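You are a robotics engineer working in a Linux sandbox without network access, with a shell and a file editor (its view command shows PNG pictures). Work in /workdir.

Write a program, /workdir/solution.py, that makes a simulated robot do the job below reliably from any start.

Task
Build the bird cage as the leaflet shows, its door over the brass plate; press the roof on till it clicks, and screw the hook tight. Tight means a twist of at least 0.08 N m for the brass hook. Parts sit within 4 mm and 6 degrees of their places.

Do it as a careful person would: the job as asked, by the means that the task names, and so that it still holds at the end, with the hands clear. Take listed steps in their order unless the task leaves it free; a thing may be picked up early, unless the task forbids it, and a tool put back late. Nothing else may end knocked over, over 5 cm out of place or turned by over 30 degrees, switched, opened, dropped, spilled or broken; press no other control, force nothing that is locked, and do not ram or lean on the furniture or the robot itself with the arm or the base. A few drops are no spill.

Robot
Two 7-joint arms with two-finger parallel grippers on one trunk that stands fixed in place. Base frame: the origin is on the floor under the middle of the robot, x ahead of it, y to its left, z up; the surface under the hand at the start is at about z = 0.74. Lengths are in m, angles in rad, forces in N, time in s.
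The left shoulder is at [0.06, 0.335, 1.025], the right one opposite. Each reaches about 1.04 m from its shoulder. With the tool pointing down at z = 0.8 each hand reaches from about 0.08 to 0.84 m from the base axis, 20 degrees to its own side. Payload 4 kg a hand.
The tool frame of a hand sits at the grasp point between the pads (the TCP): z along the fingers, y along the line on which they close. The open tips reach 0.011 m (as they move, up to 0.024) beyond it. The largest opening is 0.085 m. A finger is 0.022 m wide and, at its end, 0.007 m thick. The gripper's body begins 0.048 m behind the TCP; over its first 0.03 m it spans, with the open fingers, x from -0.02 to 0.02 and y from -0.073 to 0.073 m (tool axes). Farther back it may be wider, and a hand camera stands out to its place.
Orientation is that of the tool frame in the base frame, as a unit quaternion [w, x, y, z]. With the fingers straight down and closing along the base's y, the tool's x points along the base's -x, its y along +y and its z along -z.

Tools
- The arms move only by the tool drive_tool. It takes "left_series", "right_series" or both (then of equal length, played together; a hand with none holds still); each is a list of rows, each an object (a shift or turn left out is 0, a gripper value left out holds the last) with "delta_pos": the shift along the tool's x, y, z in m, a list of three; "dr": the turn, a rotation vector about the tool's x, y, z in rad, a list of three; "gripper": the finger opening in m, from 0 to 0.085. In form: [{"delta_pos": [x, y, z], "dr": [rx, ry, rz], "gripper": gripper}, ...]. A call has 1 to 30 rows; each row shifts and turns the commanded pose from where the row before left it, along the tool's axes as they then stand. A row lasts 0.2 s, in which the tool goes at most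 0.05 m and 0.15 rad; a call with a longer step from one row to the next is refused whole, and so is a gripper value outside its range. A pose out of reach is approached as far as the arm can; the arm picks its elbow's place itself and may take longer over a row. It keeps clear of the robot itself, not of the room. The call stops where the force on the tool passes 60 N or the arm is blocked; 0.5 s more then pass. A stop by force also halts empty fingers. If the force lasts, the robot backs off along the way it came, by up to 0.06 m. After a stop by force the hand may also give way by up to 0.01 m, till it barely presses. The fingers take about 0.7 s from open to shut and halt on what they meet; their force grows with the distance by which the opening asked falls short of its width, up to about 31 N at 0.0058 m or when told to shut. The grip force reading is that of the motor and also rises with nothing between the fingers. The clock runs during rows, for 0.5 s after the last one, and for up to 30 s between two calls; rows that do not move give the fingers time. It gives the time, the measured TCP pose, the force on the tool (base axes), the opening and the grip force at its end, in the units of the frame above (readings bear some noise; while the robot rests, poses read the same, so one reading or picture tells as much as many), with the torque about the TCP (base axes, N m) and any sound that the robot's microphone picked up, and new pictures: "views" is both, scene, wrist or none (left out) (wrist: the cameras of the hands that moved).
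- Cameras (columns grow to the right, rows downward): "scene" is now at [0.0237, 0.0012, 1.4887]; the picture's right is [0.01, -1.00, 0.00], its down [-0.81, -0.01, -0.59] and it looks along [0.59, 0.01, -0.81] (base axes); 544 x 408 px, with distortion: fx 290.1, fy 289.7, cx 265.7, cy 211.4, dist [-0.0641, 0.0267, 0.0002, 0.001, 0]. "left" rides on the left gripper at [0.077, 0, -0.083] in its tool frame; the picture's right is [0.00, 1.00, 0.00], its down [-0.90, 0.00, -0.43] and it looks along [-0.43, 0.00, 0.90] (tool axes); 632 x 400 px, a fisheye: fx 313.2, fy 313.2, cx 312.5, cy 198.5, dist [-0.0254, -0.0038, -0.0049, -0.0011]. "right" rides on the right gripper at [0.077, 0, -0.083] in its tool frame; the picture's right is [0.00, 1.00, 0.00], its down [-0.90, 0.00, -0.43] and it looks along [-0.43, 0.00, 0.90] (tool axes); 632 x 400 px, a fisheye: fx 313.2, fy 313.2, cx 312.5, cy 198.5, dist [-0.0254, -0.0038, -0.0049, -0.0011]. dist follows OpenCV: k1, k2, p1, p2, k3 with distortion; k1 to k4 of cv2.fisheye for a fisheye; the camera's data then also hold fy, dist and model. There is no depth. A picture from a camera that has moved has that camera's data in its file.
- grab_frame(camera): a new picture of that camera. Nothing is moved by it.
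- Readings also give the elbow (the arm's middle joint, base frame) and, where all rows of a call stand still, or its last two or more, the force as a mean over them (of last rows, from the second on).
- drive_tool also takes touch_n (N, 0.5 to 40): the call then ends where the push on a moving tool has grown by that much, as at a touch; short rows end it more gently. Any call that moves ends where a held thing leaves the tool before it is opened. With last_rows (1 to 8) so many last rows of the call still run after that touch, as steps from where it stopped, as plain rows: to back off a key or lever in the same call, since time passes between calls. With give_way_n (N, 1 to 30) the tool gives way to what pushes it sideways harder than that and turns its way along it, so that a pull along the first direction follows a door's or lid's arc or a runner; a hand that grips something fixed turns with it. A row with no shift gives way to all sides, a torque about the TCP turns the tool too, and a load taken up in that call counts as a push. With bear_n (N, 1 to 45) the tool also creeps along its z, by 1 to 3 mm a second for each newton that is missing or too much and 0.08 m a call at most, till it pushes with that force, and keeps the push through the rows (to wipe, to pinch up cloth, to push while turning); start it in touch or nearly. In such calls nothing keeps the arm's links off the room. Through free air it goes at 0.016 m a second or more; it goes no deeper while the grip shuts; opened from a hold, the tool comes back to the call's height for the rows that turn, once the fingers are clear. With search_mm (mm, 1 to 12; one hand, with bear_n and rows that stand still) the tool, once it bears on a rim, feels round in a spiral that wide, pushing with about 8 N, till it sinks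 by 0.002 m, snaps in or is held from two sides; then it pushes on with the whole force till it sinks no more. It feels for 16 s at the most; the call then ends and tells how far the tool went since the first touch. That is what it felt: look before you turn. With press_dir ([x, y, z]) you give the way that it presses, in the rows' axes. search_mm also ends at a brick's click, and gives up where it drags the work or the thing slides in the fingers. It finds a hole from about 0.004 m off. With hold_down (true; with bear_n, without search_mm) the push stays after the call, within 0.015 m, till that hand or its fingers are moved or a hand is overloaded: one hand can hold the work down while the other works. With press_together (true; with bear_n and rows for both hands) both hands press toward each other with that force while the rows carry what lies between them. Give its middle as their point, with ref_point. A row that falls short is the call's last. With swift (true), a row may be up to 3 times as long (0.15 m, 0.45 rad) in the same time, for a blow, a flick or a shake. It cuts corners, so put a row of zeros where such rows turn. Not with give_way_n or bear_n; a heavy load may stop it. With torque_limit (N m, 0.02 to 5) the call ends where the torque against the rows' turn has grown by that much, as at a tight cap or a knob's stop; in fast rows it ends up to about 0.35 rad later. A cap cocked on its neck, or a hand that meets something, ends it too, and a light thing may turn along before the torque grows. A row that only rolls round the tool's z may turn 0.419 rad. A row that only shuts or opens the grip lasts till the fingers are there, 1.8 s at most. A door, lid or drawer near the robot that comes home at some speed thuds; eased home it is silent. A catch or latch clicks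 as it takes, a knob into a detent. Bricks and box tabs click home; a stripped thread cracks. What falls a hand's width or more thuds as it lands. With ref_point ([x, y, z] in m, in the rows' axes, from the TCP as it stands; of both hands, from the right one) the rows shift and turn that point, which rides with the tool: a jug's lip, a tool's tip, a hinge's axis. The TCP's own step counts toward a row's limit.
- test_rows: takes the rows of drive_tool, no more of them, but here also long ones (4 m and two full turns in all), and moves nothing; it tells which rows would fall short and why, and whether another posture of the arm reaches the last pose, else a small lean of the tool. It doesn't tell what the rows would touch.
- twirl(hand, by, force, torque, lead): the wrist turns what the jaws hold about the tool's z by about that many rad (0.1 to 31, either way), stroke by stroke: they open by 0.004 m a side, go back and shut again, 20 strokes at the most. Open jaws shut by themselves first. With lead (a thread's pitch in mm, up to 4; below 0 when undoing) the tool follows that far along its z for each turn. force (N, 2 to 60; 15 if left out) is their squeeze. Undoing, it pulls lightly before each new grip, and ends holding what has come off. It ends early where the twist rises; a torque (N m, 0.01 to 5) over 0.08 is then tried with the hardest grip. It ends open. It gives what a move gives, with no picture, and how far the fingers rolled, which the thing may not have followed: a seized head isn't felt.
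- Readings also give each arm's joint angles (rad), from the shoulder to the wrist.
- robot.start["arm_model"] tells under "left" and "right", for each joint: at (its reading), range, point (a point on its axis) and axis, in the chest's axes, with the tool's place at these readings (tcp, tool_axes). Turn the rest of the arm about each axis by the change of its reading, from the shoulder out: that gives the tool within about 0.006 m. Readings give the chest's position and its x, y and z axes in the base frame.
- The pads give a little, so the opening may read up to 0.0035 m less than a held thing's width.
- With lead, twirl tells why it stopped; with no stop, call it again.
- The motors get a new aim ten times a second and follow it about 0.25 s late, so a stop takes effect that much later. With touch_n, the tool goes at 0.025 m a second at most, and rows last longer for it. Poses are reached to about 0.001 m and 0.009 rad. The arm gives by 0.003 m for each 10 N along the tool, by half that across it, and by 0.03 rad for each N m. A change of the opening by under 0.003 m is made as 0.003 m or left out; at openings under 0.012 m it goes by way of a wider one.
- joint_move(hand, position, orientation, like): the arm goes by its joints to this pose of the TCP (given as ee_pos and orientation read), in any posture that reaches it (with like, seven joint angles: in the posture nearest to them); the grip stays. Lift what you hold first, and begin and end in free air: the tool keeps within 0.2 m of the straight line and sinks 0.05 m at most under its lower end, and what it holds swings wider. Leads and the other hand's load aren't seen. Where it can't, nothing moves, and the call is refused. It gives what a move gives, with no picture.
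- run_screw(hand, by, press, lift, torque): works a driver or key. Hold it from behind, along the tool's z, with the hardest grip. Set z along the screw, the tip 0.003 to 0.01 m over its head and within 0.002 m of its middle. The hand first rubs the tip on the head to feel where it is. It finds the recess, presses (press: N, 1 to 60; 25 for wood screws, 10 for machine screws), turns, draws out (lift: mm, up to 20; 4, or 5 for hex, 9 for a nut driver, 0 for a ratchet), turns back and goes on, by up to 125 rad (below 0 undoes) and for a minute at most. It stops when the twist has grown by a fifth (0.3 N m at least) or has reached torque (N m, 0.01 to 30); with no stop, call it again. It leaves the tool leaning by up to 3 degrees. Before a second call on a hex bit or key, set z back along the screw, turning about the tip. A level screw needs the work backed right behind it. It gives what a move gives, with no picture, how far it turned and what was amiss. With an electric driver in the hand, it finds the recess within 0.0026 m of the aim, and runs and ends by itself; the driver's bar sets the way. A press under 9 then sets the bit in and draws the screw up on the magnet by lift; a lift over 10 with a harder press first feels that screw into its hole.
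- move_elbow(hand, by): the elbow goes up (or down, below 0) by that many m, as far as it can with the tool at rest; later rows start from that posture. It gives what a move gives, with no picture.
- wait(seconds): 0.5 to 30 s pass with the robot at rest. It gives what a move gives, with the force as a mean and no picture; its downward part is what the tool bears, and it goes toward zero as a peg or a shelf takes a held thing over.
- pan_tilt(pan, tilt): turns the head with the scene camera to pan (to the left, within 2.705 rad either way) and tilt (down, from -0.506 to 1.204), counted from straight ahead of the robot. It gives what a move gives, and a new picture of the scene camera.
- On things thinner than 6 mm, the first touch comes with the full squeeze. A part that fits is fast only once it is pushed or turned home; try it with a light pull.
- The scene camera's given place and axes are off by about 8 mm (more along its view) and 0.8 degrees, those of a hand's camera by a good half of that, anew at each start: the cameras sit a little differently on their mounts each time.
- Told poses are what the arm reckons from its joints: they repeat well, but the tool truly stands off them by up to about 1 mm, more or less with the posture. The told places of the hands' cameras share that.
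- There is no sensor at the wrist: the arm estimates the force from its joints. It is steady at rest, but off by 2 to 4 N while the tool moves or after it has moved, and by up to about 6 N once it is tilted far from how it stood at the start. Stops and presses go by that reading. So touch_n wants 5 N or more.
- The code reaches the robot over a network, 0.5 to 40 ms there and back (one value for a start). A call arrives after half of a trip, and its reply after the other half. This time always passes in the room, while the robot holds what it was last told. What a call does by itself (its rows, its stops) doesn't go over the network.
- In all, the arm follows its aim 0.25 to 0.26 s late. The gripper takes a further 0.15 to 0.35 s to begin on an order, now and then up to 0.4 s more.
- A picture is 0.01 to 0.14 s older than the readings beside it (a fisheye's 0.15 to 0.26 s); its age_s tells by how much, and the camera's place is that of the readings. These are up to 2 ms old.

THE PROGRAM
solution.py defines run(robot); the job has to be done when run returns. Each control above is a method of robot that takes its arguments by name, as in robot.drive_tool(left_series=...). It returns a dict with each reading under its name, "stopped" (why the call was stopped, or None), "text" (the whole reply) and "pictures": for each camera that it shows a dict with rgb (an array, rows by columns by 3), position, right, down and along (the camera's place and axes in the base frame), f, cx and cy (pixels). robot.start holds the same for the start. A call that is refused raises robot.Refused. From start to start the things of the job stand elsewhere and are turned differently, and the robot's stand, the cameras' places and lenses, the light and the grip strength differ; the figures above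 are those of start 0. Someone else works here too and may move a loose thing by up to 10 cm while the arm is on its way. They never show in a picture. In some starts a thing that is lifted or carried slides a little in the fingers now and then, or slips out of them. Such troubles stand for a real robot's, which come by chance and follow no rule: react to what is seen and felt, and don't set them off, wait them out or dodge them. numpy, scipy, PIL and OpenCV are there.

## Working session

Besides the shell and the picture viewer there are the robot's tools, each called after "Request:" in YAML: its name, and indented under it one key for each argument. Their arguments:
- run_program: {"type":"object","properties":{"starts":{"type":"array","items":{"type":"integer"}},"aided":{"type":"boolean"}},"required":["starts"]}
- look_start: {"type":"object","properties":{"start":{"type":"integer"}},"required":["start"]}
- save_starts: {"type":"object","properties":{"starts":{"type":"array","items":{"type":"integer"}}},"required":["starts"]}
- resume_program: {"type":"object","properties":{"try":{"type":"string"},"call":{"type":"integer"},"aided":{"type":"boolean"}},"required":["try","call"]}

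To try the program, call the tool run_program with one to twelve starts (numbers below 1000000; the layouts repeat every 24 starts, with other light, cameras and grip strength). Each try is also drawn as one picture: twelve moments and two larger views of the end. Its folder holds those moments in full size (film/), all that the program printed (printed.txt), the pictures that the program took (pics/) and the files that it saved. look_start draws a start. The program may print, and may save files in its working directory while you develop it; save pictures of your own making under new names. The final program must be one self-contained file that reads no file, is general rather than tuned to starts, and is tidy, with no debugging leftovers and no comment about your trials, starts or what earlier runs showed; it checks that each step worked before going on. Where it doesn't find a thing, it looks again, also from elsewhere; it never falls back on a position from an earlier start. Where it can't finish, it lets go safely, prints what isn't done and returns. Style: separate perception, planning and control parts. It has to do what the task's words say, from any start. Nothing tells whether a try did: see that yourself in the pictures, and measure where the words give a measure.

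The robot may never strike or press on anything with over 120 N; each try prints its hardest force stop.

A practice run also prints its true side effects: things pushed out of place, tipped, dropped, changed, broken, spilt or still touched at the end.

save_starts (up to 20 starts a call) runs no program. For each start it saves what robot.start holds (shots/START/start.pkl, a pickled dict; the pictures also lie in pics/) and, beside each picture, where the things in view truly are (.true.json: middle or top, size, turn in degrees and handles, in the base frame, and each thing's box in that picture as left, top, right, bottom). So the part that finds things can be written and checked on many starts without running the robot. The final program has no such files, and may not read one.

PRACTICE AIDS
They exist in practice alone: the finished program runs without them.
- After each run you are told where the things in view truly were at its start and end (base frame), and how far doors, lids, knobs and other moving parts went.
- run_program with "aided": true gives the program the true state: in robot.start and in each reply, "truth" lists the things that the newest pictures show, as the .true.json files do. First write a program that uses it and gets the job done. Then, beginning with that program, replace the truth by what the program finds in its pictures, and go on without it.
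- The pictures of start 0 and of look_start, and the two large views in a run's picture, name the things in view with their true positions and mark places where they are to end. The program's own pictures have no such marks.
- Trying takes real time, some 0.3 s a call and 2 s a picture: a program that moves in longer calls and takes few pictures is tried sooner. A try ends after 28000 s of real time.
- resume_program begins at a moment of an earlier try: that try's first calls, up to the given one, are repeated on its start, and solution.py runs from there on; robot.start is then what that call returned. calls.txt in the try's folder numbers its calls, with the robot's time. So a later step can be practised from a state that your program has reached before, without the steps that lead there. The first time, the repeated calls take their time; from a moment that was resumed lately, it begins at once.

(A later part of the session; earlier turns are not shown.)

```bash
cd /workdir && cat src/20_vision.py
```

```text
# ======================================================================================
# Perception: pictures, and the fitting of shapes to their edges
# ======================================================================================

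# The hand camera as told, in the tool frame.
MOUNT = shift(0.0772, 0, -0.0832) @ turn("y", -25.45) @ turn("z", 90)


def spread(*mm_and_degrees):
    """How far a pose may be off, along and about its own x, y and z; 0 holds it fixed."""
    return np.array(mm_and_degrees, float) * [MM, MM, MM, DEG, DEG, DEG]


ARM_ERROR = spread(0.7, 0.7, 0.7, 0.12, 0.12, 0.12)
MOUNT_ERROR = spread(3.5, 3.5, 6.5, 0.4, 0.4, 0.4)
NOWHERE = shift(z=-20)      # the pose of what has not been found: out of every sight and way


class Thing:
    """A shape at a pose."""

    def __init__(self, name, shape, pose=NOWHERE):
        self.name, self.shape, self.pose = name, shape, pose


class Group(Thing):
    """Things that are fitted as one body, about a pose of its own."""

    def __init__(self, members, pose):
        self.members = {member: inverse(pose) @ member.pose for member in members}
        solids = [solid._replace(pose=place @ solid.pose)
                  for member, place in self.members.items() for solid in member.shape.solids]
        super().__init__(members[0].name, Shape(solids, members[0].shape.spacing), pose)

    def commit(self):
        for member, place in self.members.items():
            member.pose = self.pose @ place


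class Camera:
    """What is learnt about one camera: its mounting error and its colour cast."""

    def __init__(self, name):
        self.name = name
        self.pose = np.eye(4)
        self.grey = None


class Picture:
    """One picture. Its pose is the error of the arm that carried the camera."""

    def __init__(self, data, camera, opening=None):
        self.data, self.camera = data, camera
        self.rgb = data["rgb"].astype(np.float32)
        u, _, vt = np.linalg.svd(np.array([data["right"], data["down"], data["along"]]).T)
        self.told = shift(*data["position"])
        self.told[:3, :3] = u @ vt
        self.pose = np.eye(4)
        self.pads = None if opening is None else hand_shape(round(opening, 4))
        self.grey = None

    @property
    def carrier(self):
        return self.told @ self.pose

    @property
    def tool(self):
        return self.carrier @ inverse(MOUNT)

    @property
    def view(self):
        return self.carrier @ self.camera.pose

    def project(self, points):
        """Pixel positions of points, and which of them lie in the picture."""
        x, y, z = np.moveaxis(apply(inverse(self.view), points), -1, 0)
        data, k = self.data, self.data["dist"]
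        radius = np.hypot(x, y) + 1e-12
        angle = np.arctan2(radius, z)
        if data["model"] == "fisheye":
            a2 = np.minimum(angle, 1.2) ** 2
            scale = angle * (1 + a2 * (k[0] + a2 * (k[1] + a2 * (k[2] + a2 * k[3])))) / radius
            u, v = x * scale, y * scale
        else:
            a, b = x / np.maximum(z, 1e-3), y / np.maximum(z, 1e-3)
            r2 = a * a + b * b
            scale = 1 + r2 * (k[0] + r2 * (k[1] + r2 * k[4]))
            u = a * scale + 2 * k[2] * a * b + k[3] * (r2 + 2 * a * a)
            v = b * scale + 2 * k[3] * a * b + k[2] * (r2 + 2 * b * b)
        pixels = np.stack([data["f"] * u + data["cx"], data["fy"] * v + data["cy"]], -1)
        height, width = self.rgb.shape[:2]
        inside = (angle < 1.02) & (pixels > 3).all(-1) & (pixels < (width - 4, height - 4)).all(-1)
        return pixels, inside

    def sample(self, pixels):
        pixels = np.clip(pixels, -10, 2000).astype(np.float32)
        return cv2.remap(self.rgb, pixels, None, cv2.INTER_CUBIC, borderMode=cv2.BORDER_REPLICATE)

    def tones(self, colours):
        """Colours in the terms of MATERIALS."""
        if self.grey is None:
            self.grey = self._table_grey()
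        return raw_tones(colours) - self.grey

    def _table_grey(self):
        x, y = np.meshgrid(np.arange(0.44, 1.0, 0.006), np.arange(-0.58, 0.54, 0.006))
        pixels, inside = self.project(np.dstack([x, y, np.full_like(x, TABLE_Z)]))
        tones = raw_tones(self.sample(pixels))[inside]
        grey = np.array([4.4, -0.15, 0.08], np.float32) if self.camera.grey is None else self.camera.grey
        for width in (0.3, 0.2, 0.12, 0.1):
            alike = abs(tones[:, 1:] - grey[1:]).max(1) < width
            if alike.sum() > 300:
                grey = np.median(tones[alike], 0)
        self.camera.grey = grey
        return grey


def raw_tones(colours):
    r, g, b = np.moveaxis(np.log(np.maximum(colours, 0) + 6), -1, 0)
    return np.stack([0.3 * r + 0.55 * g + 0.15 * b, r - b, g - r], -1)


def likeness(tones, colours):
    """0 to 1: how well tones agree with rows of COLOURS. In shadow, colours say less."""
    off = (tones - colours[..., :3]) / colours[..., 3:]
    shade = np.maximum(-off[..., 0], 0)
    return np.exp(-0.5 * ((off[..., 0] + 0.6 * shade) ** 2 + (off[..., 1:] ** 2).sum(-1) / (1 + 0.7 * shade ** 2)))


def first_hits(things, eye, rays):
    """Depth, material and face normal of what each ray meets first."""
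    depth = np.full(len(rays), 10.0)
    material = np.full(len(rays), MATERIAL["unknown"])
    normal = np.zeros((len(rays), 3))
    for thing in things:
        shape = thing.shape
        start, ways = apply(inverse(thing.pose), eye), rays @ thing.pose[:3, :3] + 1e-12
        a, b = (shape.low - start) / ways, (shape.high - start) / ways
        entry = np.maximum(np.minimum(a, b).max(1), 0)
        near = np.flatnonzero((entry < np.maximum(a, b).min(1)) & (entry < depth))
        if len(near):
            distance, solid, face = shape.cast(start, ways[near])
            hit = distance < depth[near]
            depth[near[hit]] = distance[hit]
            material[near[hit]] = shape.materials[solid[hit]]
            normal[near[hit]] = face[hit] @ thing.pose[:3, :3].T
    return depth, material, normal


class Trace:
    """The edges of one thing that one picture should show, and the evidence across each."""
    STEP = 0.5
    SHAPE_ERROR = 0.6 * MM

    def __init__(self, picture, thing, scenery, reach):
        self.picture, self.thing = picture, thing
        self._select(scenery)
        if len(self.points):
            self._scan(reach)

    def _select(self, scenery):
        picture, pose = self.picture, self.thing.pose
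        eye = picture.view[:3, 3]
        local, tangent = self.thing.shape.edges(apply(inverse(pose), eye))
        points, tangent = apply(pose, local), tangent @ pose[:3, :3].T
        across = np.cross(unit(points - eye), tangent)
        keep = picture.project(points)[1] & (np.linalg.norm(across, axis=1) > 0.25)
        local, points, tangent, across = local[keep], points[keep], tangent[keep], unit(across[keep])
        distance = np.linalg.norm(points - eye, axis=1)
        steps = np.array([-1.8, -0.03, 0.03, 1.8])[:, None, None] / picture.data["f"]
        rays = unit(unit(points - eye) + steps * across).reshape(-1, 3)
        depth, material, normal = (a.reshape(4, len(points), *a.shape[1:]) for a in first_hits(scenery, eye, rays))

        def same_face(i, j):
            return (material[i] == material[j]) & (np.linalg.norm(abs(normal[i]) - abs(normal[j]), axis=1) < 0.3)

        keep = abs(depth[1:3].min(0) - distance) < 1.5 * MM
        keep &= same_face(0, 1) & same_face(2, 3) & ~same_face(1, 2)
        keep &= (material != MATERIAL["hand"]).all(0) & (depth.min(0) > distance - 12 * MM)
        self.points, self.sides = local[keep], material[1:3, keep]
        self.tangent, self.across = tangent[keep], across[keep]
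        self.grain = np.clip(self.SHAPE_ERROR * picture.data["f"] / distance[keep], 1, 2)      # pixels

    def _scan(self, reach):
        picture, points = self.picture, apply(self.thing.pose, self.points)
        self.pixels = picture.project(points)[0]
        along = unit(picture.project(points + 1e-4 * self.tangent)[0] - self.pixels)
        self.normal = along[:, ::-1] * (1, -1)
        side = picture.project(points + 1e-4 * self.across)[0] - self.pixels
        self.normal *= np.sign((self.normal * side).sum(1))[:, None]
        offsets = np.arange(-reach - 2, reach + 2.01, self.STEP)
        lines = self.pixels[:, None] + offsets[:, None] * self.normal[:, None]
        colours = np.mean([picture.sample(lines + k * along[:, None]) for k in (-2, -1, 0, 1, 2)], 0)
        self.offsets = offsets[4:-4]
        slope = np.linalg.norm(colours[:, 2:] - colours[:, :-2], axis=2)
        before, slope, after = slope[:, 2:-4], slope[:, 3:-3], slope[:, 4:-2]
        peak = (slope >= before) & (slope > after)
        self.places = self.offsets + self.STEP * peak * (after - before) / (2 * (2 * slope - before - after) + 1e-6)
        tones = picture.tones(colours)
        plausible = [0.12 + likeness(tones[:, part], COLOURS[materials][:, None]) ** 0.5
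                     for part, materials in zip((slice(1, -7), slice(7, -1)), self.sides)]
        contrast = (slope / (0.14 * colours[:, 4:-4].mean(2) + 6)) ** 2
        self.evidence = peak * contrast / (1 + contrast) * plausible[0] * plausible[1]

    def linearise(self):
        """Where each edge lies across its scan line now, and how that changes as it moves."""
        points = apply(self.thing.pose, self.points)
        moved = points + 1e-5 * np.vstack([np.zeros(3), np.eye(3)])[:, None]
        offsets = ((self.picture.project(moved)[0] - self.pixels) * self.normal).sum(2)
        return points, offsets[0], (offsets[1:] - offsets[0]).T / 1e-5


class Fit:
    """Adjusts the poses of things, cameras and pictures till the shapes' edges meet those seen.

    free maps each of them to its spread; targets are the things whose edges are used.
    """
    NOISE = 1.0     # pixels; more than one edge point's error, as neighbours err alike

    def __init__(self, pictures, targets, scenery, free, fingers=False):
        self.pictures, self.targets, self.free, self.fingers = pictures, targets, free, fingers
        self.scenery = [thing for thing in scenery if thing not in targets] + targets
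        self.prior = {item: item.pose for item in free}
        self.scale = np.concatenate(list(free.values()))
        self.state = np.zeros(len(self.scale))
        self.traces, self.found = [], []
        self.information = np.eye(len(self.scale))

    def _set(self, state):
        self.state = state
        for item, six in zip(self.free, (state * self.scale).reshape(-1, 6)):
            item.pose = self.prior[item] @ twist(six)

    def _trace(self, reach):
        self.traces = []
        for picture in self.pictures:
            hand = [] if picture.pads is None else [Thing("pads", picture.pads, picture.tool)]
            for thing in self.targets + (hand if self.fingers else []):
                trace = Trace(picture, thing, self.scenery + hand, reach)
                if len(trace.points):
                    self.traces.append(trace)

    def _linearise(self):
        offsets, rows = [], []
        for trace in self.traces:
            picture, riding = trace.picture, trace.thing not in self.targets
            if riding:
                trace.thing.pose = picture.tool
            points, offset, gradient = trace.linearise()
            movers = {trace.thing: (trace.thing.pose, 1), picture.camera: (picture.view, -1)}
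            if not riding:
                movers[picture] = (picture.carrier, -1)
            block = np.zeros((len(points), len(self.free), 6))
            for index, item in enumerate(self.free):
                if item in movers:
                    pose, sign = movers[item]
                    axes = (pose @ inverse(item.pose) @ self.prior[item])[:3, :3]
                    block[:, index] = sign * np.c_[gradient @ axes, np.cross(points - pose[:3, 3], gradient) @ axes]
            offsets.append(offset)
            rows.append(block.reshape(len(points), -1) * self.scale)
        return np.concatenate(offsets), np.vstack(rows)

    def search(self, reach=14):
        """Draws many poses from the spreads and narrows down on those with most evidence."""
        self._trace(reach)
        if not self.traces:
            return self
        offsets, rows = self._linearise()
        evidence = np.vstack([trace.evidence for trace in self.traces])
        some = slice(None, None, len(rows) // 400 + 1)
        offsets, rows, evidence = offsets[some], rows[some], evidence[some]
        chance = np.random.default_rng(0)
        draws = self.state + 1.2 * chance.standard_normal((3000, len(self.state))) * (self.scale > 0)
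        draws[0] = self.state
        for blur in (reach / 5, reach / 7, reach / 10, 1.0, 0.7):
            smooth = gaussian_filter1d(evidence, blur / Trace.STEP, axis=1, mode="constant")
            smooth = np.log(0.15 + smooth * 2.5 * blur / Trace.STEP)
            smooth = np.pad(smooth - smooth.mean(1, keepdims=True), ((0, 0), (1, 1)))
            bins = np.rint((offsets + (draws - self.state) @ rows.T + reach) / Trace.STEP).astype(int) + 1
            score = smooth[np.arange(len(rows)), np.clip(bins, 0, smooth.shape[1] - 1)].sum(1)
            best = draws[np.argsort(2 * (draws ** 2).sum(1) - score)[:40]]
            steps = best[chance.integers(40, size=1500)] - best[chance.integers(40, size=1500)]
            draws = np.vstack([best, best[chance.integers(40, size=1500)] + steps * chance.random((1500, 1))])
        self._set(best[0])
        return self

    def refine(self, widths=(2.0, 1.5, 1.0)):
        """Least squares on the nearest good edges, taken from ever narrower bands."""
        for band in (widths, (0.8, 0.7, 0.6)):
            self._trace(math.ceil(4 * band[0]))
            if not self.traces:
                break
            evidence = np.vstack([trace.evidence for trace in self.traces])
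            places = np.vstack([trace.places for trace in self.traces])
            grain = np.concatenate([trace.grain for trace in self.traces])
            for width in np.repeat(band, 2):
                offsets, rows = self._linearise()
                misses = places - offsets[:, None]
                weights = evidence * np.exp(-0.5 * (misses / (width * grain[:, None])) ** 2)
                best = np.arange(len(rows)), weights.argmax(1)
                miss, weight = misses[best], weights[best] / self.NOISE ** 2
                self.information = rows.T @ (rows * weight[:, None]) + np.eye(len(self.state))
                self._set(self.state + np.linalg.solve(self.information, rows.T @ (weight * miss) - self.state))
            hits = (abs(miss) < grain) & (evidence[best] > 0.2)
            self.found = np.split(hits, np.cumsum([len(trace.points) for trace in self.traces])[:-1])
        return self

    def support(self, thing, picture=None):
        """The share of a thing's edges against other materials that was found where it should be."""
        hits = [found[trace.sides[0] != trace.sides[1]] for trace, found in zip(self.traces, self.found)
                if trace.thing is thing and picture in (None, trace.picture)]
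        hits = np.concatenate(hits + [np.zeros(5, bool)])
        return hits.mean()

    def best_support(self, thing):
        return max(self.support(thing, picture) for picture in self.pictures)
```

```bash
cd /workdir && cat src/25_search.py src/30_scene.py src/40_reach.py
```

```text
# ======================================================================================
# Perception: searching the whole table by colour
# ======================================================================================

class Chart:
    """Views from above, at any height, of how well the pictures' colours suit each material."""
    CELL = 0.003
    LEVEL = 0.008
    X, Y = np.meshgrid(np.arange(0.25, 1.06, CELL), np.arange(-0.76, 0.74, CELL), indexing="ij")
    RIM = 55        # cells around the part of the table that is searched
    UNSEEN = -0.15  # the log odds of a place that no picture shows

    def __init__(self, pictures, known):
        self.odds = {picture: np.where(self._clear(picture, known), self._odds(picture), np.float32(self.UNSEEN))
                     for picture in pictures}
        self.layers = {}

    @staticmethod
    def _odds(picture):
        """Log odds at each pixel: of each material against the bare table, and of the table against the rest."""
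        tones = picture.tones(cv2.GaussianBlur(picture.rgb, (0, 0), 0.6))
        likely = np.array([likeness(tones, colour) for colour in COLOURS]) + 0.1
        table = likely[MATERIAL["table"]]
        odds = likely / np.maximum(table, 0.35)
        odds[[MATERIAL["table"], MATERIAL["hollow"]]] = table / np.maximum(table, likely[MATERIAL["china"]].clip(0.35))
        return np.log(odds).astype(np.float32)

    @staticmethod
    def _clear(picture, known):
        """1 where a pixel shows the table or what stands on it, 0 where it shows the hand or a known thing."""
        a, b = (angles.ravel() for angles in np.meshgrid(np.arange(-1.1, 1.1, 0.02), np.arange(-0.7, 0.7, 0.02)))
        rays = np.c_[np.sin(a) * np.cos(b), np.sin(b), np.cos(a) * np.cos(b)] @ picture.view[:3, :3].T
        eye = picture.view[:3, 3]
        blocks = [Thing("hand", picture.pads, picture.tool)] + [thing for thing in known if thing.shape is not TABLE]
        clear = np.ones(picture.rgb.shape[:2], np.float32)
        for pixel in picture.project(eye + rays[first_hits(blocks, eye, rays)[0] < 2])[0]:
            cv2.circle(clear, np.rint(pixel).astype(int).tolist(), 8, 0, -1)
        return clear

    def layer(self, material, level):
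        if (material, level) not in self.layers:
            points = np.dstack([self.X, self.Y, np.full_like(self.X, TABLE_Z + level * self.LEVEL)])
            total, weights = 0.3 * self.UNSEEN, 0.3
            for picture, odds in self.odds.items():
                if (picture, level) not in self.layers:
                    pixels, inside = picture.project(points)
                    weight = inside * unit(picture.view[:3, 3] - points)[..., 2] ** 4
                    self.layers[picture, level] = np.clip(pixels, -10, 2000).astype(np.float32), weight.astype(np.float32)
                pixels, weight = self.layers[picture, level]
                total = total + weight * cv2.remap(odds[material], pixels, None, cv2.INTER_LINEAR)
                weights = weights + weight
            layer = total / weights
            self.layers[material, level] = (layer + cv2.dilate(layer, np.ones((3, 3)))) / 2
        return self.layers[material, level]

    def _template(self, shape):
        """Points on a shape's top and on the table around it, about as many of each kind."""
        x, y = np.meshgrid(*(np.arange(shape.low[i] - 0.013, shape.high[i] + 0.014, 2 * MM) for i in (0, 1)))
        eye = np.array([0, 0, 9.0])
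        rays = unit(np.c_[x.ravel(), y.ravel(), np.zeros(x.size)] - eye)
        depth, material, _ = first_hits([Thing("sought", shape, np.eye(4))], eye, rays)
        bare = material == MATERIAL["unknown"]
        points = eye + rays * np.where(bare, 9 / -rays[:, 2], depth)[:, None]
        material[bare] = MATERIAL["table"]
        hollow = material == MATERIAL["hollow"]
        points[hollow, 2] = np.median(points[~bare & ~hollow, 2])
        near, far = (cv2.dilate((~bare).reshape(x.shape).astype(np.uint8), np.ones((k, k))).ravel() for k in (5, 15))
        kinds = np.c_[material, np.rint(points[:, 2] / self.LEVEL).astype(int)]
        usable = ~bare | (far > near)
        chance, chosen = np.random.default_rng(0), []
        for kind in np.unique(kinds[usable], axis=0):
            members = np.flatnonzero(usable & (kinds == kind).all(1))
            chosen += list(chance.choice(members, min(int(2 * math.sqrt(len(members))), 80, len(members)), replace=False))
        return points[chosen, :2], kinds[chosen]

    def places(self, shape, yaws):
        """Yields the upright poses at which the colours suit the shape, the best first."""
        points, kinds = self._template(shape)
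        rim, (rows, columns) = self.RIM, self.X.shape
        scores = np.zeros((len(yaws), rows - 2 * rim, columns - 2 * rim), np.float32)
        for score, yaw in zip(scores, yaws):
            cells = np.rint(points @ turn("z", yaw)[:2, :2].T / self.CELL).astype(int).clip(-rim, rim) + rim
            for (i, j), kind in zip(cells, kinds):
                score += self.layer(*kind)[i:i + score.shape[0], j:j + score.shape[1]]
        x, y = self.X[rim:-rim, rim:-rim], self.Y[rim:-rim, rim:-rim]
        while True:
            k, i, j = np.unravel_index(scores.argmax(), scores.shape)
            yield upright(x[i, j], y[i, j], TABLE_Z, yaws[k])
            alike = abs((np.array(yaws) - yaws[k] + 180) % 360 - 180) < 10
            scores[alike[:, None, None] & (np.hypot(x - x[i, j], y - y[i, j]) < 0.016)] = -np.inf


# ======================================================================================
# Perception: the things on the table
# ======================================================================================

ROUGH = spread(7, 7, 0, 0, 0, 4)
FINE = spread(2, 2, 0, 0, 0, 1.2)
LOOSE = spread(1.5, 1.5, 1.5, 1.2, 1.2, 1.2)        # more play than this marks a way in which a part can slip
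POOR_FIT, GOOD_FIT, SURE_FIT = 0.25, 0.4, 0.6      # shares of a thing's edges that are found

# The yaws at which each shape is sought, counted from its last one.
YAWS = {FRAME: range(-44, 45, 4), PAN: range(-45, 45, 5), ROOF: range(-44, 45, 4), RACK: range(-180, 180, 4),
        PERCH_HOLDER: range(-90, 90, 5), DOOR_HOLDER: range(-180, 180, 6), CUP: [0]}


def arm_errors(pictures):
    return {picture: ARM_ERROR for picture in pictures}


class Scene:
    """All things of the job, as last seen."""

    def __init__(self):
        self.frame = Thing("cage frame", FRAME)
        self.pan = Thing("floor pan", PAN)
        self.rack = Thing("grille rack", RACK)
        self.front = Thing("front grille", FRONT_GRILLE)
        self.sides = [Thing(f"{which} side grille", SIDE_GRILLE) for which in ("first", "second")]
        self.back = Thing("back grille", BACK_GRILLE)
        self.cups = [Thing(f"{which} seed cup", CUP) for which in ("first", "second")]
        self.perch = Thing("perch", PERCH)
        self.perch_holder = Thing("perch holder", PERCH_HOLDER)
        self.door = Thing("sliding door", DOOR)
        self.door_holder = Thing("door holder", DOOR_HOLDER)
        self.roof = Thing("roof", ROOF)
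        self.hook = Thing("hook", HOOK)
        self.table = Thing("table", TABLE, np.eye(4))
        grilles = [self.front, *self.sides, self.back]
        self.things = [self.frame, self.pan, self.roof, self.rack, *grilles, self.perch_holder, self.perch,
                       self.door_holder, self.door, self.hook, *self.cups]
        places = {self.perch: shift(z=0.032), self.door: shift(-0.025, 0, SHELF),
                  self.hook: shift(0.045, 0, SHELF) @ turn("z", 90),
                  **{grille: shift(0, slot, SHELF) for grille, slot in zip(grilles, SLOTS)}}
        for part, place in places.items():
            part.pose = NOWHERE @ place
        # The parts that each holder has in it, and how far they may shift there.
        self.holders = {self.frame: [], self.rack: grilles, self.perch_holder: [self.perch],
                        self.door_holder: [self.door, self.hook]}
        self.slack = {self.frame: spread(1, 1, 0, 0, 0, 1), self.rack: spread(4, 0.6, 0, 1.2, 0, 0.3),
                      self.perch_holder: spread(4, 0.7, 0, 0, 0, 0.5), self.door_holder: spread(2, 1, 0, 1.5, 0, 2)}

    def company(self, thing):
        """The thing with its holder and all else that is in that holder, the holder first."""
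        for holder, parts in self.holders.items():
            if thing is holder or thing in parts:
                return [holder, *parts]
        return [thing]

    def put_in(self, part, holder):
        """Notes that a part now belongs with this holder; with itself, that it is on its own."""
        for parts in self.holders.values():
            if part in parts:
                parts.remove(part)
        if holder is not part:
            self.holders[holder].append(part)

    def scenery(self, without=()):
        return [thing for thing in self.things + [self.table] if thing not in without]

    def adjust(self, members, pictures, play, enough=GOOD_FIT):
        """Refits things that stand together. Returns whether they were seen there."""
        group = Group(members, members[0].pose)
        fit = Fit(pictures, [group], self.scenery(members), {group: play, **arm_errors(pictures)}).search().refine()
        seen = fit.best_support(group) > enough
        if seen:
            group.commit()
        return seen

    def settle(self, holder, pictures):
        """Refits a holder's parts one by one, then the holder. Returns those of them that were seen."""
        plays = {**{part: self.slack[holder] for part in self.holders[holder]}, holder: FINE}
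        return [thing for thing, play in plays.items() if self.adjust([thing], pictures, play)]

    def relocate(self, thing, pictures, play):
        """Refits a thing near where it was; one in a holder with that holder first. Returns whether it was seen."""
        members = self.company(thing)
        if len(members) == 1:
            return self.adjust(members, pictures, play)
        return self.adjust(members, pictures, play, POOR_FIT) and thing in self.settle(members[0], pictures)

    def find(self, thing, pictures):
        """Searches the table for a thing, with all that it holds. Returns those of them that were found."""
        members = self.company(thing)
        group, scenery = Group(members, thing.pose), self.scenery(members)
        yaws = np.add(YAWS[thing.shape], yaw_of(thing.pose))
        best, found = SURE_FIT if len(members) == 1 else GOOD_FIT, None
        for group.pose in itertools.islice(Chart(pictures, scenery).places(group.shape, yaws), 5):
            near = sorted(pictures, key=lambda picture: np.linalg.norm((picture.view - group.pose)[:2, 3]))[:2]
            fit = Fit(near, [group], scenery, {group: ROUGH, **arm_errors(near)}).search().refine()
            if fit.support(group) > best:
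                best, found = fit.support(group), (group.pose, near)
        if found is None:
            return []
        group.pose, near = found
        group.commit()
        return members if len(members) == 1 or thing is self.frame else self.settle(thing, near)

    def take_stock(self, pictures):
        """Finds everything anew. Returns the things that are not seen."""
        seen = []
        for thing in self.things:
            if thing is self.company(thing)[0] and thing.shape in YAWS:
                seen += self.find(thing, pictures)
        return [thing for thing in self.things if thing not in seen]

    def face_plate(self, pictures):
        """Turns the frame's pose so that its brass plate lies where the most brass is seen."""
        def brass(pose, picture):
            pixels, inside = picture.project(apply(pose, PLATE))
            return np.mean(inside * likeness(picture.tones(picture.sample(pixels[None]))[0], COLOURS[MATERIAL["brass"]]))

        self.frame.pose = max((self.frame.pose @ turn("z", yaw) for yaw in QUARTERS),
                              key=lambda pose: sum(brass(pose, picture) ** 2 for picture in pictures))

    @staticmethod
    def calibrate_on_pads(pictures):
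        """Fits the hand cameras' mounting errors to the finger pads."""
        for camera in {picture.camera: None for picture in pictures}:
            own = [picture for picture in pictures if picture.camera is camera]
            camera.pose = np.eye(4)
            Fit(own, [], [], {camera: MOUNT_ERROR}, fingers=True).search(40).search(24).search(10).refine()

    def calibrate_on_frame(self, pictures):
        """Fits the mounting errors to the pads and the frame at once. Returns whether all pictures agree."""
        Fit(pictures, [self.frame], self.scenery(), {self.frame: ROUGH}).search().refine()
        free = {self.frame: ROUGH, **{picture.camera: MOUNT_ERROR for picture in pictures}, **arm_errors(pictures)}
        fit = Fit(pictures, [self.frame], self.scenery(), free, fingers=True).refine((3, 2, 1.5)).refine()
        return all(fit.support(self.frame, picture) > GOOD_FIT for picture in pictures)

    def refit_cage(self, pictures, hands):
        """Refits the frame, which may slide, and moves its parts along. Returns whether it was seen."""
        cage = Group(self.company(self.frame), self.frame.pose)
        free = {self.frame: FINE, **arm_errors(pictures)}
        seen = Fit(pictures, [self.frame], self.scenery() + hands, free).search().refine().best_support(self.frame)
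        if seen > POOR_FIT:
            cage.pose = self.frame.pose
        cage.commit()
        return seen > POOR_FIT

    def sight(self, part, pivot, play, pictures, hands, receivers=None):
        """Fits a part that may have moved about pivot. Returns whether it was seen.

        With receivers (the parts that it goes into, with their play) it is fitted against the cage.
        """
        held = Group([part], pivot)
        cage = {} if receivers is None else {self.frame: 0 * FINE, **receivers}
        best, found = 0, None
        for widening, reach, enough in ((1, 14, POOR_FIT), (2.5, 24, GOOD_FIT), (5, 40, GOOD_FIT)):
            held.pose = pivot
            free = {held: play * np.where(play > LOOSE, widening, 1), **arm_errors(pictures), **cage}
            fit = Fit(pictures, [held, *cage], self.scenery([part]) + hands, free).search(reach).refine()
            if fit.best_support(held) > max(enough, best + 0.1):
                best, found = fit.best_support(held), held.pose
            if best > SURE_FIT:
                break
        if found is not None:
            held.pose = found
            held.commit()
        return found is not None


# ======================================================================================
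# Planning: what the arms can reach
# ======================================================================================

SIGN = {"left": 1, "right": -1}
UPPER_ARM, FOREARM, WRIST = 0.4208, 0.3144, 0.3095
WRIST_LIMITS = np.array([3.054, 2.042, 3.054])
SWIVELS = np.arange(-40, 51, 10) * DEG      # of the elbow about the shoulder-wrist line, from straight up
TOO_HARD = 30.0
TRAVEL_Z = 1.03

Posture = namedtuple("Posture", "strain joints elbow")


def shoulder(side):
    return np.array([0.06, 0.335 * SIGN[side], 1.025])


def wrist_of(poses):
    return poses[..., :3, 3] - WRIST * poses[..., :3, 2]


def posture(side, poses):
    """The easiest way to hold the arm through a path: its strain, first joints and elbows."""
    poses = np.reshape(poses, (-1, 4, 4))
    line = wrist_of(poses) - shoulder(side)
    span = np.linalg.norm(line, axis=1, keepdims=True)
    if span.max() > UPPER_ARM + FOREARM - 0.003 or span.min() < 0.255:
        return Posture(np.inf, None, None)
    line = line / span
    above = unit(UP - line * line[:, 2:])
    outward = np.cross(above, line) * SIGN[side]
    along = (UPPER_ARM ** 2 - FOREARM ** 2 + span ** 2) / (2 * span)
    swivel = SWIVELS[:, None, None]
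    upper = along * line + np.sqrt(UPPER_ARM ** 2 - along ** 2) * (np.cos(swivel) * above + np.sin(swivel) * outward)
    fore = unit(span * line - upper)
    hinge = unit(np.cross(upper, fore))
    hand = np.stack([np.cross(hinge, fore), hinge, fore], -2) @ (poses[:, :3, :3] * (-1, -1, 1))
    wrists = np.array([np.stack([np.arctan2(flip * hand[..., 1, 2], flip * hand[..., 0, 2]),
                                 flip * np.arccos(np.clip(hand[..., 2, 2], -1, 1)),
                                 np.arctan2(flip * hand[..., 2, 1], -flip * hand[..., 2, 0])], -1)
                       for flip in (1, -1)])
    elbows = shoulder(side) + upper
    margin = (WRIST_LIMITS - abs(np.unwrap(wrists, axis=2))).min((2, 3))
    strain = ((SWIVELS / 0.7) ** 2 + (wrists[..., 0] ** 2).max(2) / 4
              + (np.maximum(0.45 - margin, 0) / 0.12) ** 2 + np.where(margin < 0.08, np.inf, 0)
              + (np.maximum(0.3 - abs(wrists[..., 1]).min(2), 0) / 0.12) ** 2
              + (np.maximum(abs(elbows[..., 1]).max(1) - 0.48, 0) / 0.03) ** 2
              + (max(span.max() - 0.70, 0) / 0.012) ** 2 + (max(0.30 - span.min(), 0) / 0.02) ** 2)
    flip, best = np.unravel_index(strain.argmin(), strain.shape)
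    joints = np.r_[shoulder_joints(unit(upper[best, 0]), fore[best, 0], line[0]), wrists[flip, best, 0]]
    joints[::2] *= SIGN[side] * np.array([-1, 1, 1, 1])
    return Posture(strain[flip, best], joints, elbows[best])


def shoulder_joints(upper, fore, heading):
    lean = 1 if upper[:2] @ heading[:2] >= 0 else -1
    first, second = math.atan2(lean * upper[1], lean * upper[0]), lean * math.acos(upper[2])
    x, y, z = fore @ (turn("z", first / DEG) @ turn("y", second / DEG))[:3, :3]
    return first, second, math.atan2(y, x), math.acos(z)


def line_path(start, end, step=0.04, angle=7.0, long_way=False):
    """Poses along a straight way, without its start. The long way turns the other way round."""
    six = untwist(inverse(start) @ end)
    degrees = np.linalg.norm(six[3:]) / DEG
    if long_way:
        six[3:] *= 1 - 360 / degrees
        degrees = 360 - degrees
    count = max(1, math.ceil(np.linalg.norm(six[:3]) / step), math.ceil(degrees / angle))
    shares = np.arange(1, count + 1)[:, None] / count
    steps = np.tile(np.eye(4), (count, 1, 1))
    steps[:, :3, 3], steps[:, :3, :3] = shares * six[:3], Rotation.from_rotvec(shares * six[3:]).as_matrix()
    return list(start @ steps)


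def path_through(poses, step=0.04, angle=7.0):
    return [pose for a, b in zip(poses, poses[1:]) for pose in line_path(a, b, step, angle)]


def drawn_in(side, pose):
    """The pose, moved level toward the shoulder till it is within easy reach."""
    line = wrist_of(pose) - shoulder(side)
    allowed = math.sqrt(max(0.712 ** 2 - line[2] ** 2, 0))
    return shift(*line[:2] * (min(allowed / np.linalg.norm(line[:2]), 1) - 1)) @ pose


def lofted(side, pose):
    """The pose, lifted clear of all that stands on the table."""
    return drawn_in(side, raised(pose, max(TRAVEL_Z - pose[2, 3], 0)))


def viewpoint(target, azimuth, elevation, distance, roll=0):
    """The tool pose whose camera looks at target along a heading, tipped down by elevation."""
    camera = (shift(*target) @ turn("z", azimuth) @ turn("y", 90 + elevation)
              @ turn("z", roll - 90) @ shift(z=-distance))
    return camera @ inverse(MOUNT)
```

```bash
cd /workdir && cat src/50_plans.py src/60_arm.py
```

```text
# ======================================================================================
# Planning: grips, transfers, views and the way of the rack
# ======================================================================================

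CARRY_Z = TABLE_Z + PIN_TOP + 16 * MM   # a carried part's underside passes this high
UNSEAT = 0.05                           # a part is free of its holder this far up
BACK_OFF = 0.04                         # the last stretch to a grip runs along the fingers

# width: of the part between the pads; opening: of the fingers on their way to it;
# poses: tool poses in the part's frame, each with its cost; turns: yaws at which the part looks the same.
Grips = namedtuple("Grips", "width opening poses turns")
Transfer = namedtuple("Transfer", "cost grip start_turn goal_turn long_way joints")
# How the left camera looks at a place; the right one's is mirrored. With a sweep, it waits and
# first looks that many degrees further round, and swings over for a second look.
View = namedtuple("View", "azimuth elevation distance sweep", defaults=[0])


def pinch(x, y, z, width, yaw=0, lean=0, camera=1):
    """A tool pose from above with the middle of its fingertips at (x, y, z).

    It closes across the direction yaw; lean tips the wrist toward that direction,
    and camera tells whether the camera rides on that side (1) or on the other (-1).
    """
    return (shift(x * MM, y * MM, z * MM) @ turn("z", yaw) @ turn("y", lean) @ turn("z", 90 - 90 * camera)
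            @ turn("x", 180) @ shift(z=-fingertip(width)))


def dip(lean):
    """How far a leaning fingertip's corner lies under its middle, in mm."""
    return 11 * abs(math.sin(lean * DEG))


def rail_grip(x, lean, camera):
    """A tool pose that holds a grille's top rail flat between the pads."""
    return pinch(x, 0, 142, 0.006, 0, lean, camera) @ shift(z=0.017)


PAN_GRIPS = Grips(0.003, 0.03, [(pinch(x, -68.5, 11, 0.003, 0, 0, camera), (x / 40) ** 2)
                                for x in (-20, 0, 20) for camera in (1, -1)], QUARTERS)
GRILLE_GRIPS = Grips(0.006, 0.03, [(rail_grip(x, lean, camera), (x / 25) ** 2 + (lean / 30) ** 2)
                                   for x in (-30, -15, 0, 15, 30) for lean in range(-50, 51, 5)
                                   for camera in (1, -1) if camera * lean < 25], (0,))
CUP_GRIPS = Grips(0.037, 0.06, [(pinch(-5 * math.sin(lean * DEG), 0, 13.5 + dip(lean), 0.037, 0, lean, -1),
                                 (lean / 40) ** 2) for lean in (35, 45, 55)], range(0, 360, 10))
PERCH_GRIPS = Grips(0.012, 0.035, [(pinch(x, 0, dip(lean) - 10, 0.012, 0, lean, camera),
                                    (x / 25) ** 2 + (lean / 20) ** 2)
                                   for x in (-30, -15, 0, 15, 30) for lean in (-15, 0, 15)
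                                   for camera in (1, -1)], (0, 180))
DOOR_GRIPS = Grips(0.014, 0.032, [(pinch(0, -4 - 11 * math.cos(lean * DEG), 55, 0.014, -90, lean, camera),
                                   ((lean - 25) / 15) ** 2 + 6 * (camera < 0))
                                  for lean in range(10, 41, 5) for camera in (1, -1)], (0,))
ROOF_GRIPS = Grips(0.0275, 0.06, [(pinch(0, 0, 38, 0.0275, yaw, lean, camera) @ shift(z=-dip(lean) * MM),
                                  (lean / 10) ** 2)
                                 for yaw in (0, 45) for lean in (0, 10, 20) for camera in (1, -1)], QUARTERS)
HOOK_GRIPS = Grips(0.026, 0.04, [(pinch(0, 0, 3, 0.026), 0)], (0, 180))


class Clutter:
    """The things that a hand has to keep clear of."""

    def __init__(self, things):
        self.points = np.vstack([apply(thing.pose, thing.shape.cloud) for thing in things])

    def clearance(self, shape, poses, limit=0.03):
        return min(shape.distance(apply(inverse(pose), self.points), limit) for pose in poses)

    def crowding(self, poses, opening):
        """A cost that grows as a hand at these poses comes near to anything."""
        room = self.clearance(hand_shape(opening), poses, 0.012)
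        return ((0.012 - room) / 0.003) ** 2 if room > 1.5 * MM else np.inf


def at_height(pose, z):
    return raised(pose, z - pose[2, 3])


def carry_height(shape, goal):
    return max(CARRY_Z - shape.low[2], goal[2, 3] + 0.022)


def way_out(side, part_pose, grip, height):
    """Tool poses from a grip up to the carrying height: straight up first, then drawn in if need be."""
    low = part_pose @ grip
    high = at_height(part_pose, height) @ grip
    return [low, raised(low, min(UNSEAT, high[2, 3] - low[2, 3])), drawn_in(side, high)]


def way_in(goal, grip, height):
    return [at_height(goal, height) @ grip, goal @ grip]


def stop_cost(side, clutter, way, opening):
    """How hard a way to or from a grip is on the arm, and how near to things it takes the hand."""
    low = min(way, key=lambda pose: pose[2, 3])
    strain = posture(side, way + [low @ shift(z=-BACK_OFF)]).strain
    if strain > TOO_HARD:
        return np.inf
    return strain + clutter.crowding([raised(low, z) for z in (0.008, 0.04, 0.08, 0.12)], opening)


def plan_transfer(side, part, goal, grips, things):
    """The easiest grip and way to take a part to its goal, or None."""
    clutter = Clutter([thing for thing in things if thing is not part])
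    origin, height = levelled(part.pose), carry_height(part.shape, goal)
    options = []
    for grip, cost in grips.poses:
        ends = [(stop_cost(side, clutter, way_in(goal @ turn("z", yaw), grip, height), grips.width + 0.008), yaw)
                for yaw in grips.turns]
        if min(ends)[0] < TOO_HARD:
            starts = [(stop_cost(side, clutter, way_out(side, origin @ turn("z", yaw), grip, height),
                                 grips.opening), yaw) for yaw in grips.turns]
            options += [Transfer(cost + a + b, grip, turn("z", first), turn("z", last), False, None)
                        for a, first in starts for b, last in ends if a + b < TOO_HARD]
    plans = []
    for option in sorted(options, key=lambda option: option.cost)[:60]:
        low, free, high = way_out(side, origin @ option.start_turn, option.grip, height)
        over, end = way_in(goal @ option.goal_turn, option.grip, height)
        rise = [pose @ inverse(option.grip) for pose in line_path(free, high, 0.03)]
        if np.linalg.norm(high[:2, 3] - low[:2, 3]) > MM and clutter.clearance(part.shape, rise) < 6 * MM:
            continue
        for long_way in (False, True)[:1 + (gap(high, over)[1] > 60)]:
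            way = [lofted(side, low), low, free, high] + line_path(high, over, 0.08, 15, long_way) + [end]
            strain, joints, _ = posture(side, way)
            if strain < TOO_HARD:
                plans.append(option._replace(cost=option.cost + strain + len(way) / 20,
                                             long_way=long_way, joints=joints))
    return min(plans, key=lambda plan: plan.cost, default=None)


def grille_seat(frame, facing):
    """Where a grille stands whose y axis points into the cage, facing that many degrees from its back."""
    return frame @ turn("z", facing - 90) @ shift(0, -GROOVE, SILL)


def drag_stops(start, heading, distance, yaw):
    """The rack's poses as it is turned on the spot, drawn straight and turned again.

    Its handle is the front grille, which would slide in its slot if pushed sideways.
    """
    turned = upright(*start[:3, 3], heading)
    drawn = turned @ shift(y=-distance)
    return [start, turned, drawn, upright(*drawn[:3, 3], yaw)]


def plan_handle_grip(side, stops, handle):
    """The best grip on the handle for taking the rack through its stops, and the joints to begin with."""
    places = [pose @ handle for a, b in zip(stops, stops[1:]) for pose in [a] + line_path(a, b, 0.03, 10)]
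    options = []
    for lean, camera in itertools.product((-20, 0, 20), (1, -1)):
        grip = rail_grip(0, lean, camera)
        way = [place @ grip for place in places]
        strain, joints, _ = posture(side, [lofted(side, way[0])] + way + [lofted(side, way[-1])])
        options.append((strain + (lean / 20) ** 2, grip, joints))
    cost, grip, joints = min(options, key=lambda option: option[0])
    return (grip, joints) if cost < TOO_HARD else None


def plan_drag(side, rack, front, things, price):
    """The rack's stops on a free way to the place that price likes best, or None.

    things are those that do not ride on the rack; price gives a cost for each of many rack poses.
    """
    yaws = yaw_of(rack.pose) + np.arange(-60, 61, 5)
    distances = np.arange(-18, 19) * 0.01
    drawn = np.array([[drag_stops(rack.pose, yaw, distance, yaw)[2] for distance in distances] for yaw in yaws])
    ends = np.tile(np.array([turn("z", yaw) for yaw in yaws]), (len(yaws), len(distances), 1, 1, 1))
    ends[..., 3] = drawn[:, :, None, :, 3]
    points = np.unique(np.round(Clutter(things).points[:, :2] / 0.008), axis=0) * 0.008
    points = points[np.linalg.norm(points - rack.pose[:2, 3], axis=1) < 0.35]
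    room = np.array([abs((points - row[..., None, :2, 3]) @ row[..., :2, :2] - (0, 0.005)).max(-1).min(-1, initial=1)
                     for row in ends])
    mid_yaw, mid_distance = len(yaws) // 2, len(distances) // 2
    free = room >= min(0.117, room[mid_yaw, mid_distance, mid_yaw] - MM)
    free &= (abs(ends[..., 1, 3]) < 0.42) & (ends[..., 0, 3] > 0.56) & (ends[..., 0, 3] < 0.83)
    i, j, k = np.indices(free.shape)
    costs = price(ends) + (abs(i - mid_yaw) + abs(j - mid_distance) + abs(k - i)) / 2

    def between(a, b):
        return slice(min(a, b), max(a, b) + 1)

    tried = 0
    for i, j, k in sorted(np.argwhere(free & (costs < 2 * TOO_HARD)).tolist(), key=lambda index: costs[tuple(index)]):
        if (free[mid_yaw, mid_distance, between(mid_yaw, i)].all() and free[i, between(mid_distance, j), i].all()
                and free[i, j, between(i, k)].all()):
            stops = drag_stops(rack.pose, yaws[i], distances[j], yaws[k])
            if plan_handle_grip(side, stops, inverse(rack.pose) @ levelled(front.pose)):
                return stops
            tried += 1
            if tried == 200:
                break
    return None


def reach_price(side, rack, seats, things):
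    """Prices rack poses by how hard they make it to take grilles to their seats."""
    clutter = Clutter(things)

    def price(ends):
        total = 0
        for part, seat in seats.items():
            height = carry_height(part.shape, seat)
            lift = UNSEAT if part.shape is BACK_GRILLE else height - part.pose[2, 3]
            easiest = np.full(ends.shape[:-2], np.inf)
            for grip, cost in GRILLE_GRIPS.poses:
                cost += stop_cost(side, clutter, way_in(seat, grip, height), GRILLE_GRIPS.opening)
                if cost < TOO_HARD:
                    wrists = ends @ np.r_[wrist_of(inverse(rack.pose) @ raised(part.pose, lift) @ grip), 1]
                    span = np.linalg.norm(wrists[..., :3] - shoulder(side), axis=-1)
                    easiest = np.minimum(easiest, cost + (np.maximum(span - 0.69, 0) / 0.008) ** 2)
            total = total + np.where(easiest < 18, easiest, np.inf)
        return total
    return price


def home_price(home):
    """Prices rack poses by how far they are from home."""
    def price(ends):
        distance = np.linalg.norm(ends[..., :2, 3] - home[:2, 3], axis=-1)
        degrees = np.arccos(np.clip(ends[..., :2, 0] @ home[:2, 0], -1, 1)) / DEG
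        return (distance / 0.006) ** 2 + (degrees / 4) ** 2
    return price


def body(side, pose, elbow):
    """Balls that cover an arm: their middles and radii."""
    joints = [shoulder(side), elbow, wrist_of(pose), apply(pose, (0, 0, -0.06))]
    middles = np.vstack([np.linspace(a, b, 8) for a, b in zip(joints, joints[1:])]
                        + [apply(pose, [(0.075, 0, -0.12), (0, 0.035, -0.01), (0, -0.035, -0.01)])])
    return middles, np.r_[np.full(24, 0.058), 0.05, 0.035, 0.035]


def room_between(a, b):
    return (np.linalg.norm(a[0][:, None] - b[0], axis=2) - a[1][:, None] - b[1]).min()


def plan_views(side, target, wish, things, passing, hovering):
    """Where a hand's camera sees target as nearly as it can from the wished view.

    It waits clear of the other arm's passing bodies, and sweeps clear of the hovering one.
    Yields the way there, the arc of the sweep and the joints to begin with, the best first.
    """
    clutter, options = Clutter(things), []
    for across, up, back, roll, share in itertools.product(range(-45, 46, 15), (-15, 0, 15), (0, 0.04, 0.08),
                                                           range(0, 360, 45), (1, 0.6, 0) if wish.sweep else (1,)):
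        sweep = wish.sweep * share
        azimuths = SIGN[side] * (wish.azimuth + across + np.linspace(sweep, 0, math.ceil(abs(sweep) / 15) + 1))
        arc = [viewpoint(target, azimuth, wish.elevation + up, wish.distance + back, roll) for azimuth in azimuths]
        standoff = shift(*unit((arc[0] @ MOUNT)[:3, 3] - target) * 0.06) @ arc[0]
        way = [lofted(side, standoff), standoff]
        strain, joints, elbows = posture(side, way + arc)
        cost = strain + (across / 12) ** 2 + (up / 15) ** 2 + back / 0.03 + (roll % 180 > 0) + 12 * (1 - share) ** 2
        if cost < TOO_HARD:
            options.append((cost, way, arc, joints, elbows[len(way):]))
    for _, way, arc, joints, elbows in sorted(options, key=lambda option: option[0]):
        own = [body(side, pose, elbow) for pose, elbow in zip(arc, elbows)]
        rooms = [room_between(own[0], other) for other in passing] + [room_between(one, hovering) for one in own]
        if min(rooms) > 0.025 and min(middles[:, 2].min() for middles, _ in own) > 0.8:
            if clutter.clearance(hand_shape(0.085), way + arc) > 0.025:
                yield way, arc, joints


# ======================================================================================
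# Control: the arms
# ======================================================================================

class Trouble(Exception):
    """Something did not go as planned."""


class Rig:
    """The robot, its newest readings and a count of the clicks heard."""

    def __init__(self, robot):
        self.robot = robot
        self.readings = dict(robot.start)
        self.clicks = 0

    def call(self, control, **arguments):
        try:
            reply = getattr(self.robot, control)(**arguments)
        except self.robot.Refused as refusal:
            raise Trouble(f"the robot refused {control}: {refusal}") from refusal
        self.readings.update(reply)
        self.clicks += bool(re.search(r"heard:.*(snap|click)", reply["text"]))
        return reply


class Arm:
    """One arm and its load, whose pose it keeps up to date."""
    WIDE = 0.085

    def __init__(self, rig, side):
        self.rig, self.side = rig, side
        self.camera = Camera(side)
        self.aim = self.pose        # the pose last commanded
        self.lag = np.eye(4)        # from the pose reached to the pose commanded, on average
        self.way_back = None        # the pose through which it leaves a tight spot
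        self.load = None
        self.hold = None            # the load's pose in the tool frame
        self.load_width = None

    def reading(self, name):
        return np.array(self.rig.readings[f"{self.side}_{name}"])

    @property
    def pose(self):
        pose = shift(*self.reading("ee_pos"))
        pose[:3, :3] = Rotation.from_quat(np.roll(self.reading("orientation"), -1)).as_matrix()
        return pose

    @property
    def opening(self):
        return float(self.reading("gripper_width"))

    @property
    def push(self):
        """The force with which the tool bears down."""
        return self.reading("contact_force")[2]

    @property
    def hand(self):
        return Thing("hand", hand_shape(round(self.opening, 3)), self.pose)

    def carry(self, load):
        """Notes that the fingers hold this thing, as it is now thought to stand."""
        self.load, self.hold, self.load_width = load, inverse(self.pose) @ load.pose, self.opening

    def command(self, control, **arguments):
        reply = self.rig.call(control, **arguments)
        if "out of reach" in reply["text"]:
            reply["stopped"] = reply["stopped"] or "out of reach"
        if reply["stopped"]:
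            self.aim = self.pose
        if self.load:
            self.load.pose = self.pose @ self.hold
            if "left the tool" in reply["text"] or self.opening < self.load_width / 2:
                lost, self.load = self.load, None
                raise Trouble(f"the {lost.name} slipped out of the fingers")
        return reply

    def play(self, rows, **options):
        return self.command("drive_tool", **{f"{self.side}_series": rows}, **options)["stopped"]

    def follow(self, path, opening=None, **options):
        """Drives through the poses, one to a row. Returns why it stopped, or None."""
        for first in range(0, len(path), 30):
            rows = []
            for pose in path[first:first + 30]:
                step = untwist(inverse(self.aim) @ pose)
                step = np.r_[step[:3].round(4), step[3:].round(3)]      # as finely as the robot takes them
                self.aim = self.aim @ twist(step)
                rows.append({"delta_pos": step[:3].tolist(), "dr": step[3:].tolist()})
            if opening is not None:
                rows[0]["gripper"] = float(opening)
            stopped = self.play(rows, **options)
            if stopped:
                return stopped
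        return None

    def move(self, goal, step=0.04, angle=7.0, **options):
        return self.follow(line_path(self.aim, goal, step, angle), **options)

    def bring(self, place, step, angle=7.0, long_way=False, **options):
        """Moves the load to this place. Returns why it stopped, or None.

        Each move misses its aim a little by chance, so only the average miss is made up for.
        The arm ignores changes of under a millimetre, so the way ends in a short stroke from above.
        """
        self.lag = blend(self.lag, inverse(self.pose) @ self.aim, 0.2)
        goal = place @ inverse(self.hold) @ self.lag
        way = line_path(self.aim, raised(goal, 3 * MM), step, angle, long_way)
        return self.follow(way + line_path(way[-1], goal, 0.0016), **options)

    def sink(self, z, step, force):
        """Lowers the load to this height. Returns whether it touched something first."""
        top = self.aim
        touched = bool(self.move(raised(top, z - self.load.pose[2, 3]), step, touch_n=force))
        if touched:
            self.aim = at_height(top, self.pose[2, 3])
        return touched

    def feel(self, force, width):
        """Bears down and feels round for the load to sink in, then eases off."""
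        down = (-UP @ self.aim[:3, :3]).tolist()
        self.play([{}] * 5, bear_n=force, search_mm=width, press_dir=down)
        self.play([{}] * 4, bear_n=1, press_dir=down)
        self.aim = self.pose

    def travel(self, goal, joints=None):
        """Goes by the joints, so that it arrives in a chosen posture."""
        joints = posture(self.side, goal).joints if joints is None else joints
        if joints is None:
            raise Trouble(f"the {self.side} arm cannot reach its next pose")
        quaternion = np.roll(Rotation.from_matrix(goal[:3, :3]).as_quat(), 1)
        stopped = self.command("joint_move", hand=self.side, position=goal[:3, 3].tolist(),
                               orientation=quaternion.tolist(), like=joints.tolist())["stopped"]
        self.aim, self.lag = self.pose if stopped else goal, np.eye(4)
        if gap(self.pose, goal)[0] > 10 * MM:
            raise Trouble(f"the {self.side} arm was stopped on its way: {stopped}")

    def grip(self, opening):
        self.load = None
        self.play([{"gripper": float(opening)}])
        return self.opening

    def twirl(self, by, torque, lead):
        """Screws on what is between the jaws. Returns how far it turned, and whether the torque was reached."""
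        reply = self.command("twirl", hand=self.side, by=by, force=15, torque=torque, lead=lead)
        self.aim = self.pose
        return abs(float(reply["fingers rolled"])), "rose to the torque" in (reply["stopped"] or "")

    def look(self):
        self.command("wait", seconds=0.5)
        reply = self.rig.call("grab_frame", camera=self.side)
        return Picture(reply["pictures"][self.side], self.camera, self.opening)

    def look_along(self, arc):
        """Takes a picture at each end of an arc of poses, and comes back to its first one."""
        pictures = [self.look() for _ in arc[:1]]
        if len(arc) > 1:
            self.follow(path_through(arc))
            pictures.append(self.look())
            self.follow(path_through(arc[::-1]))
        return pictures
```

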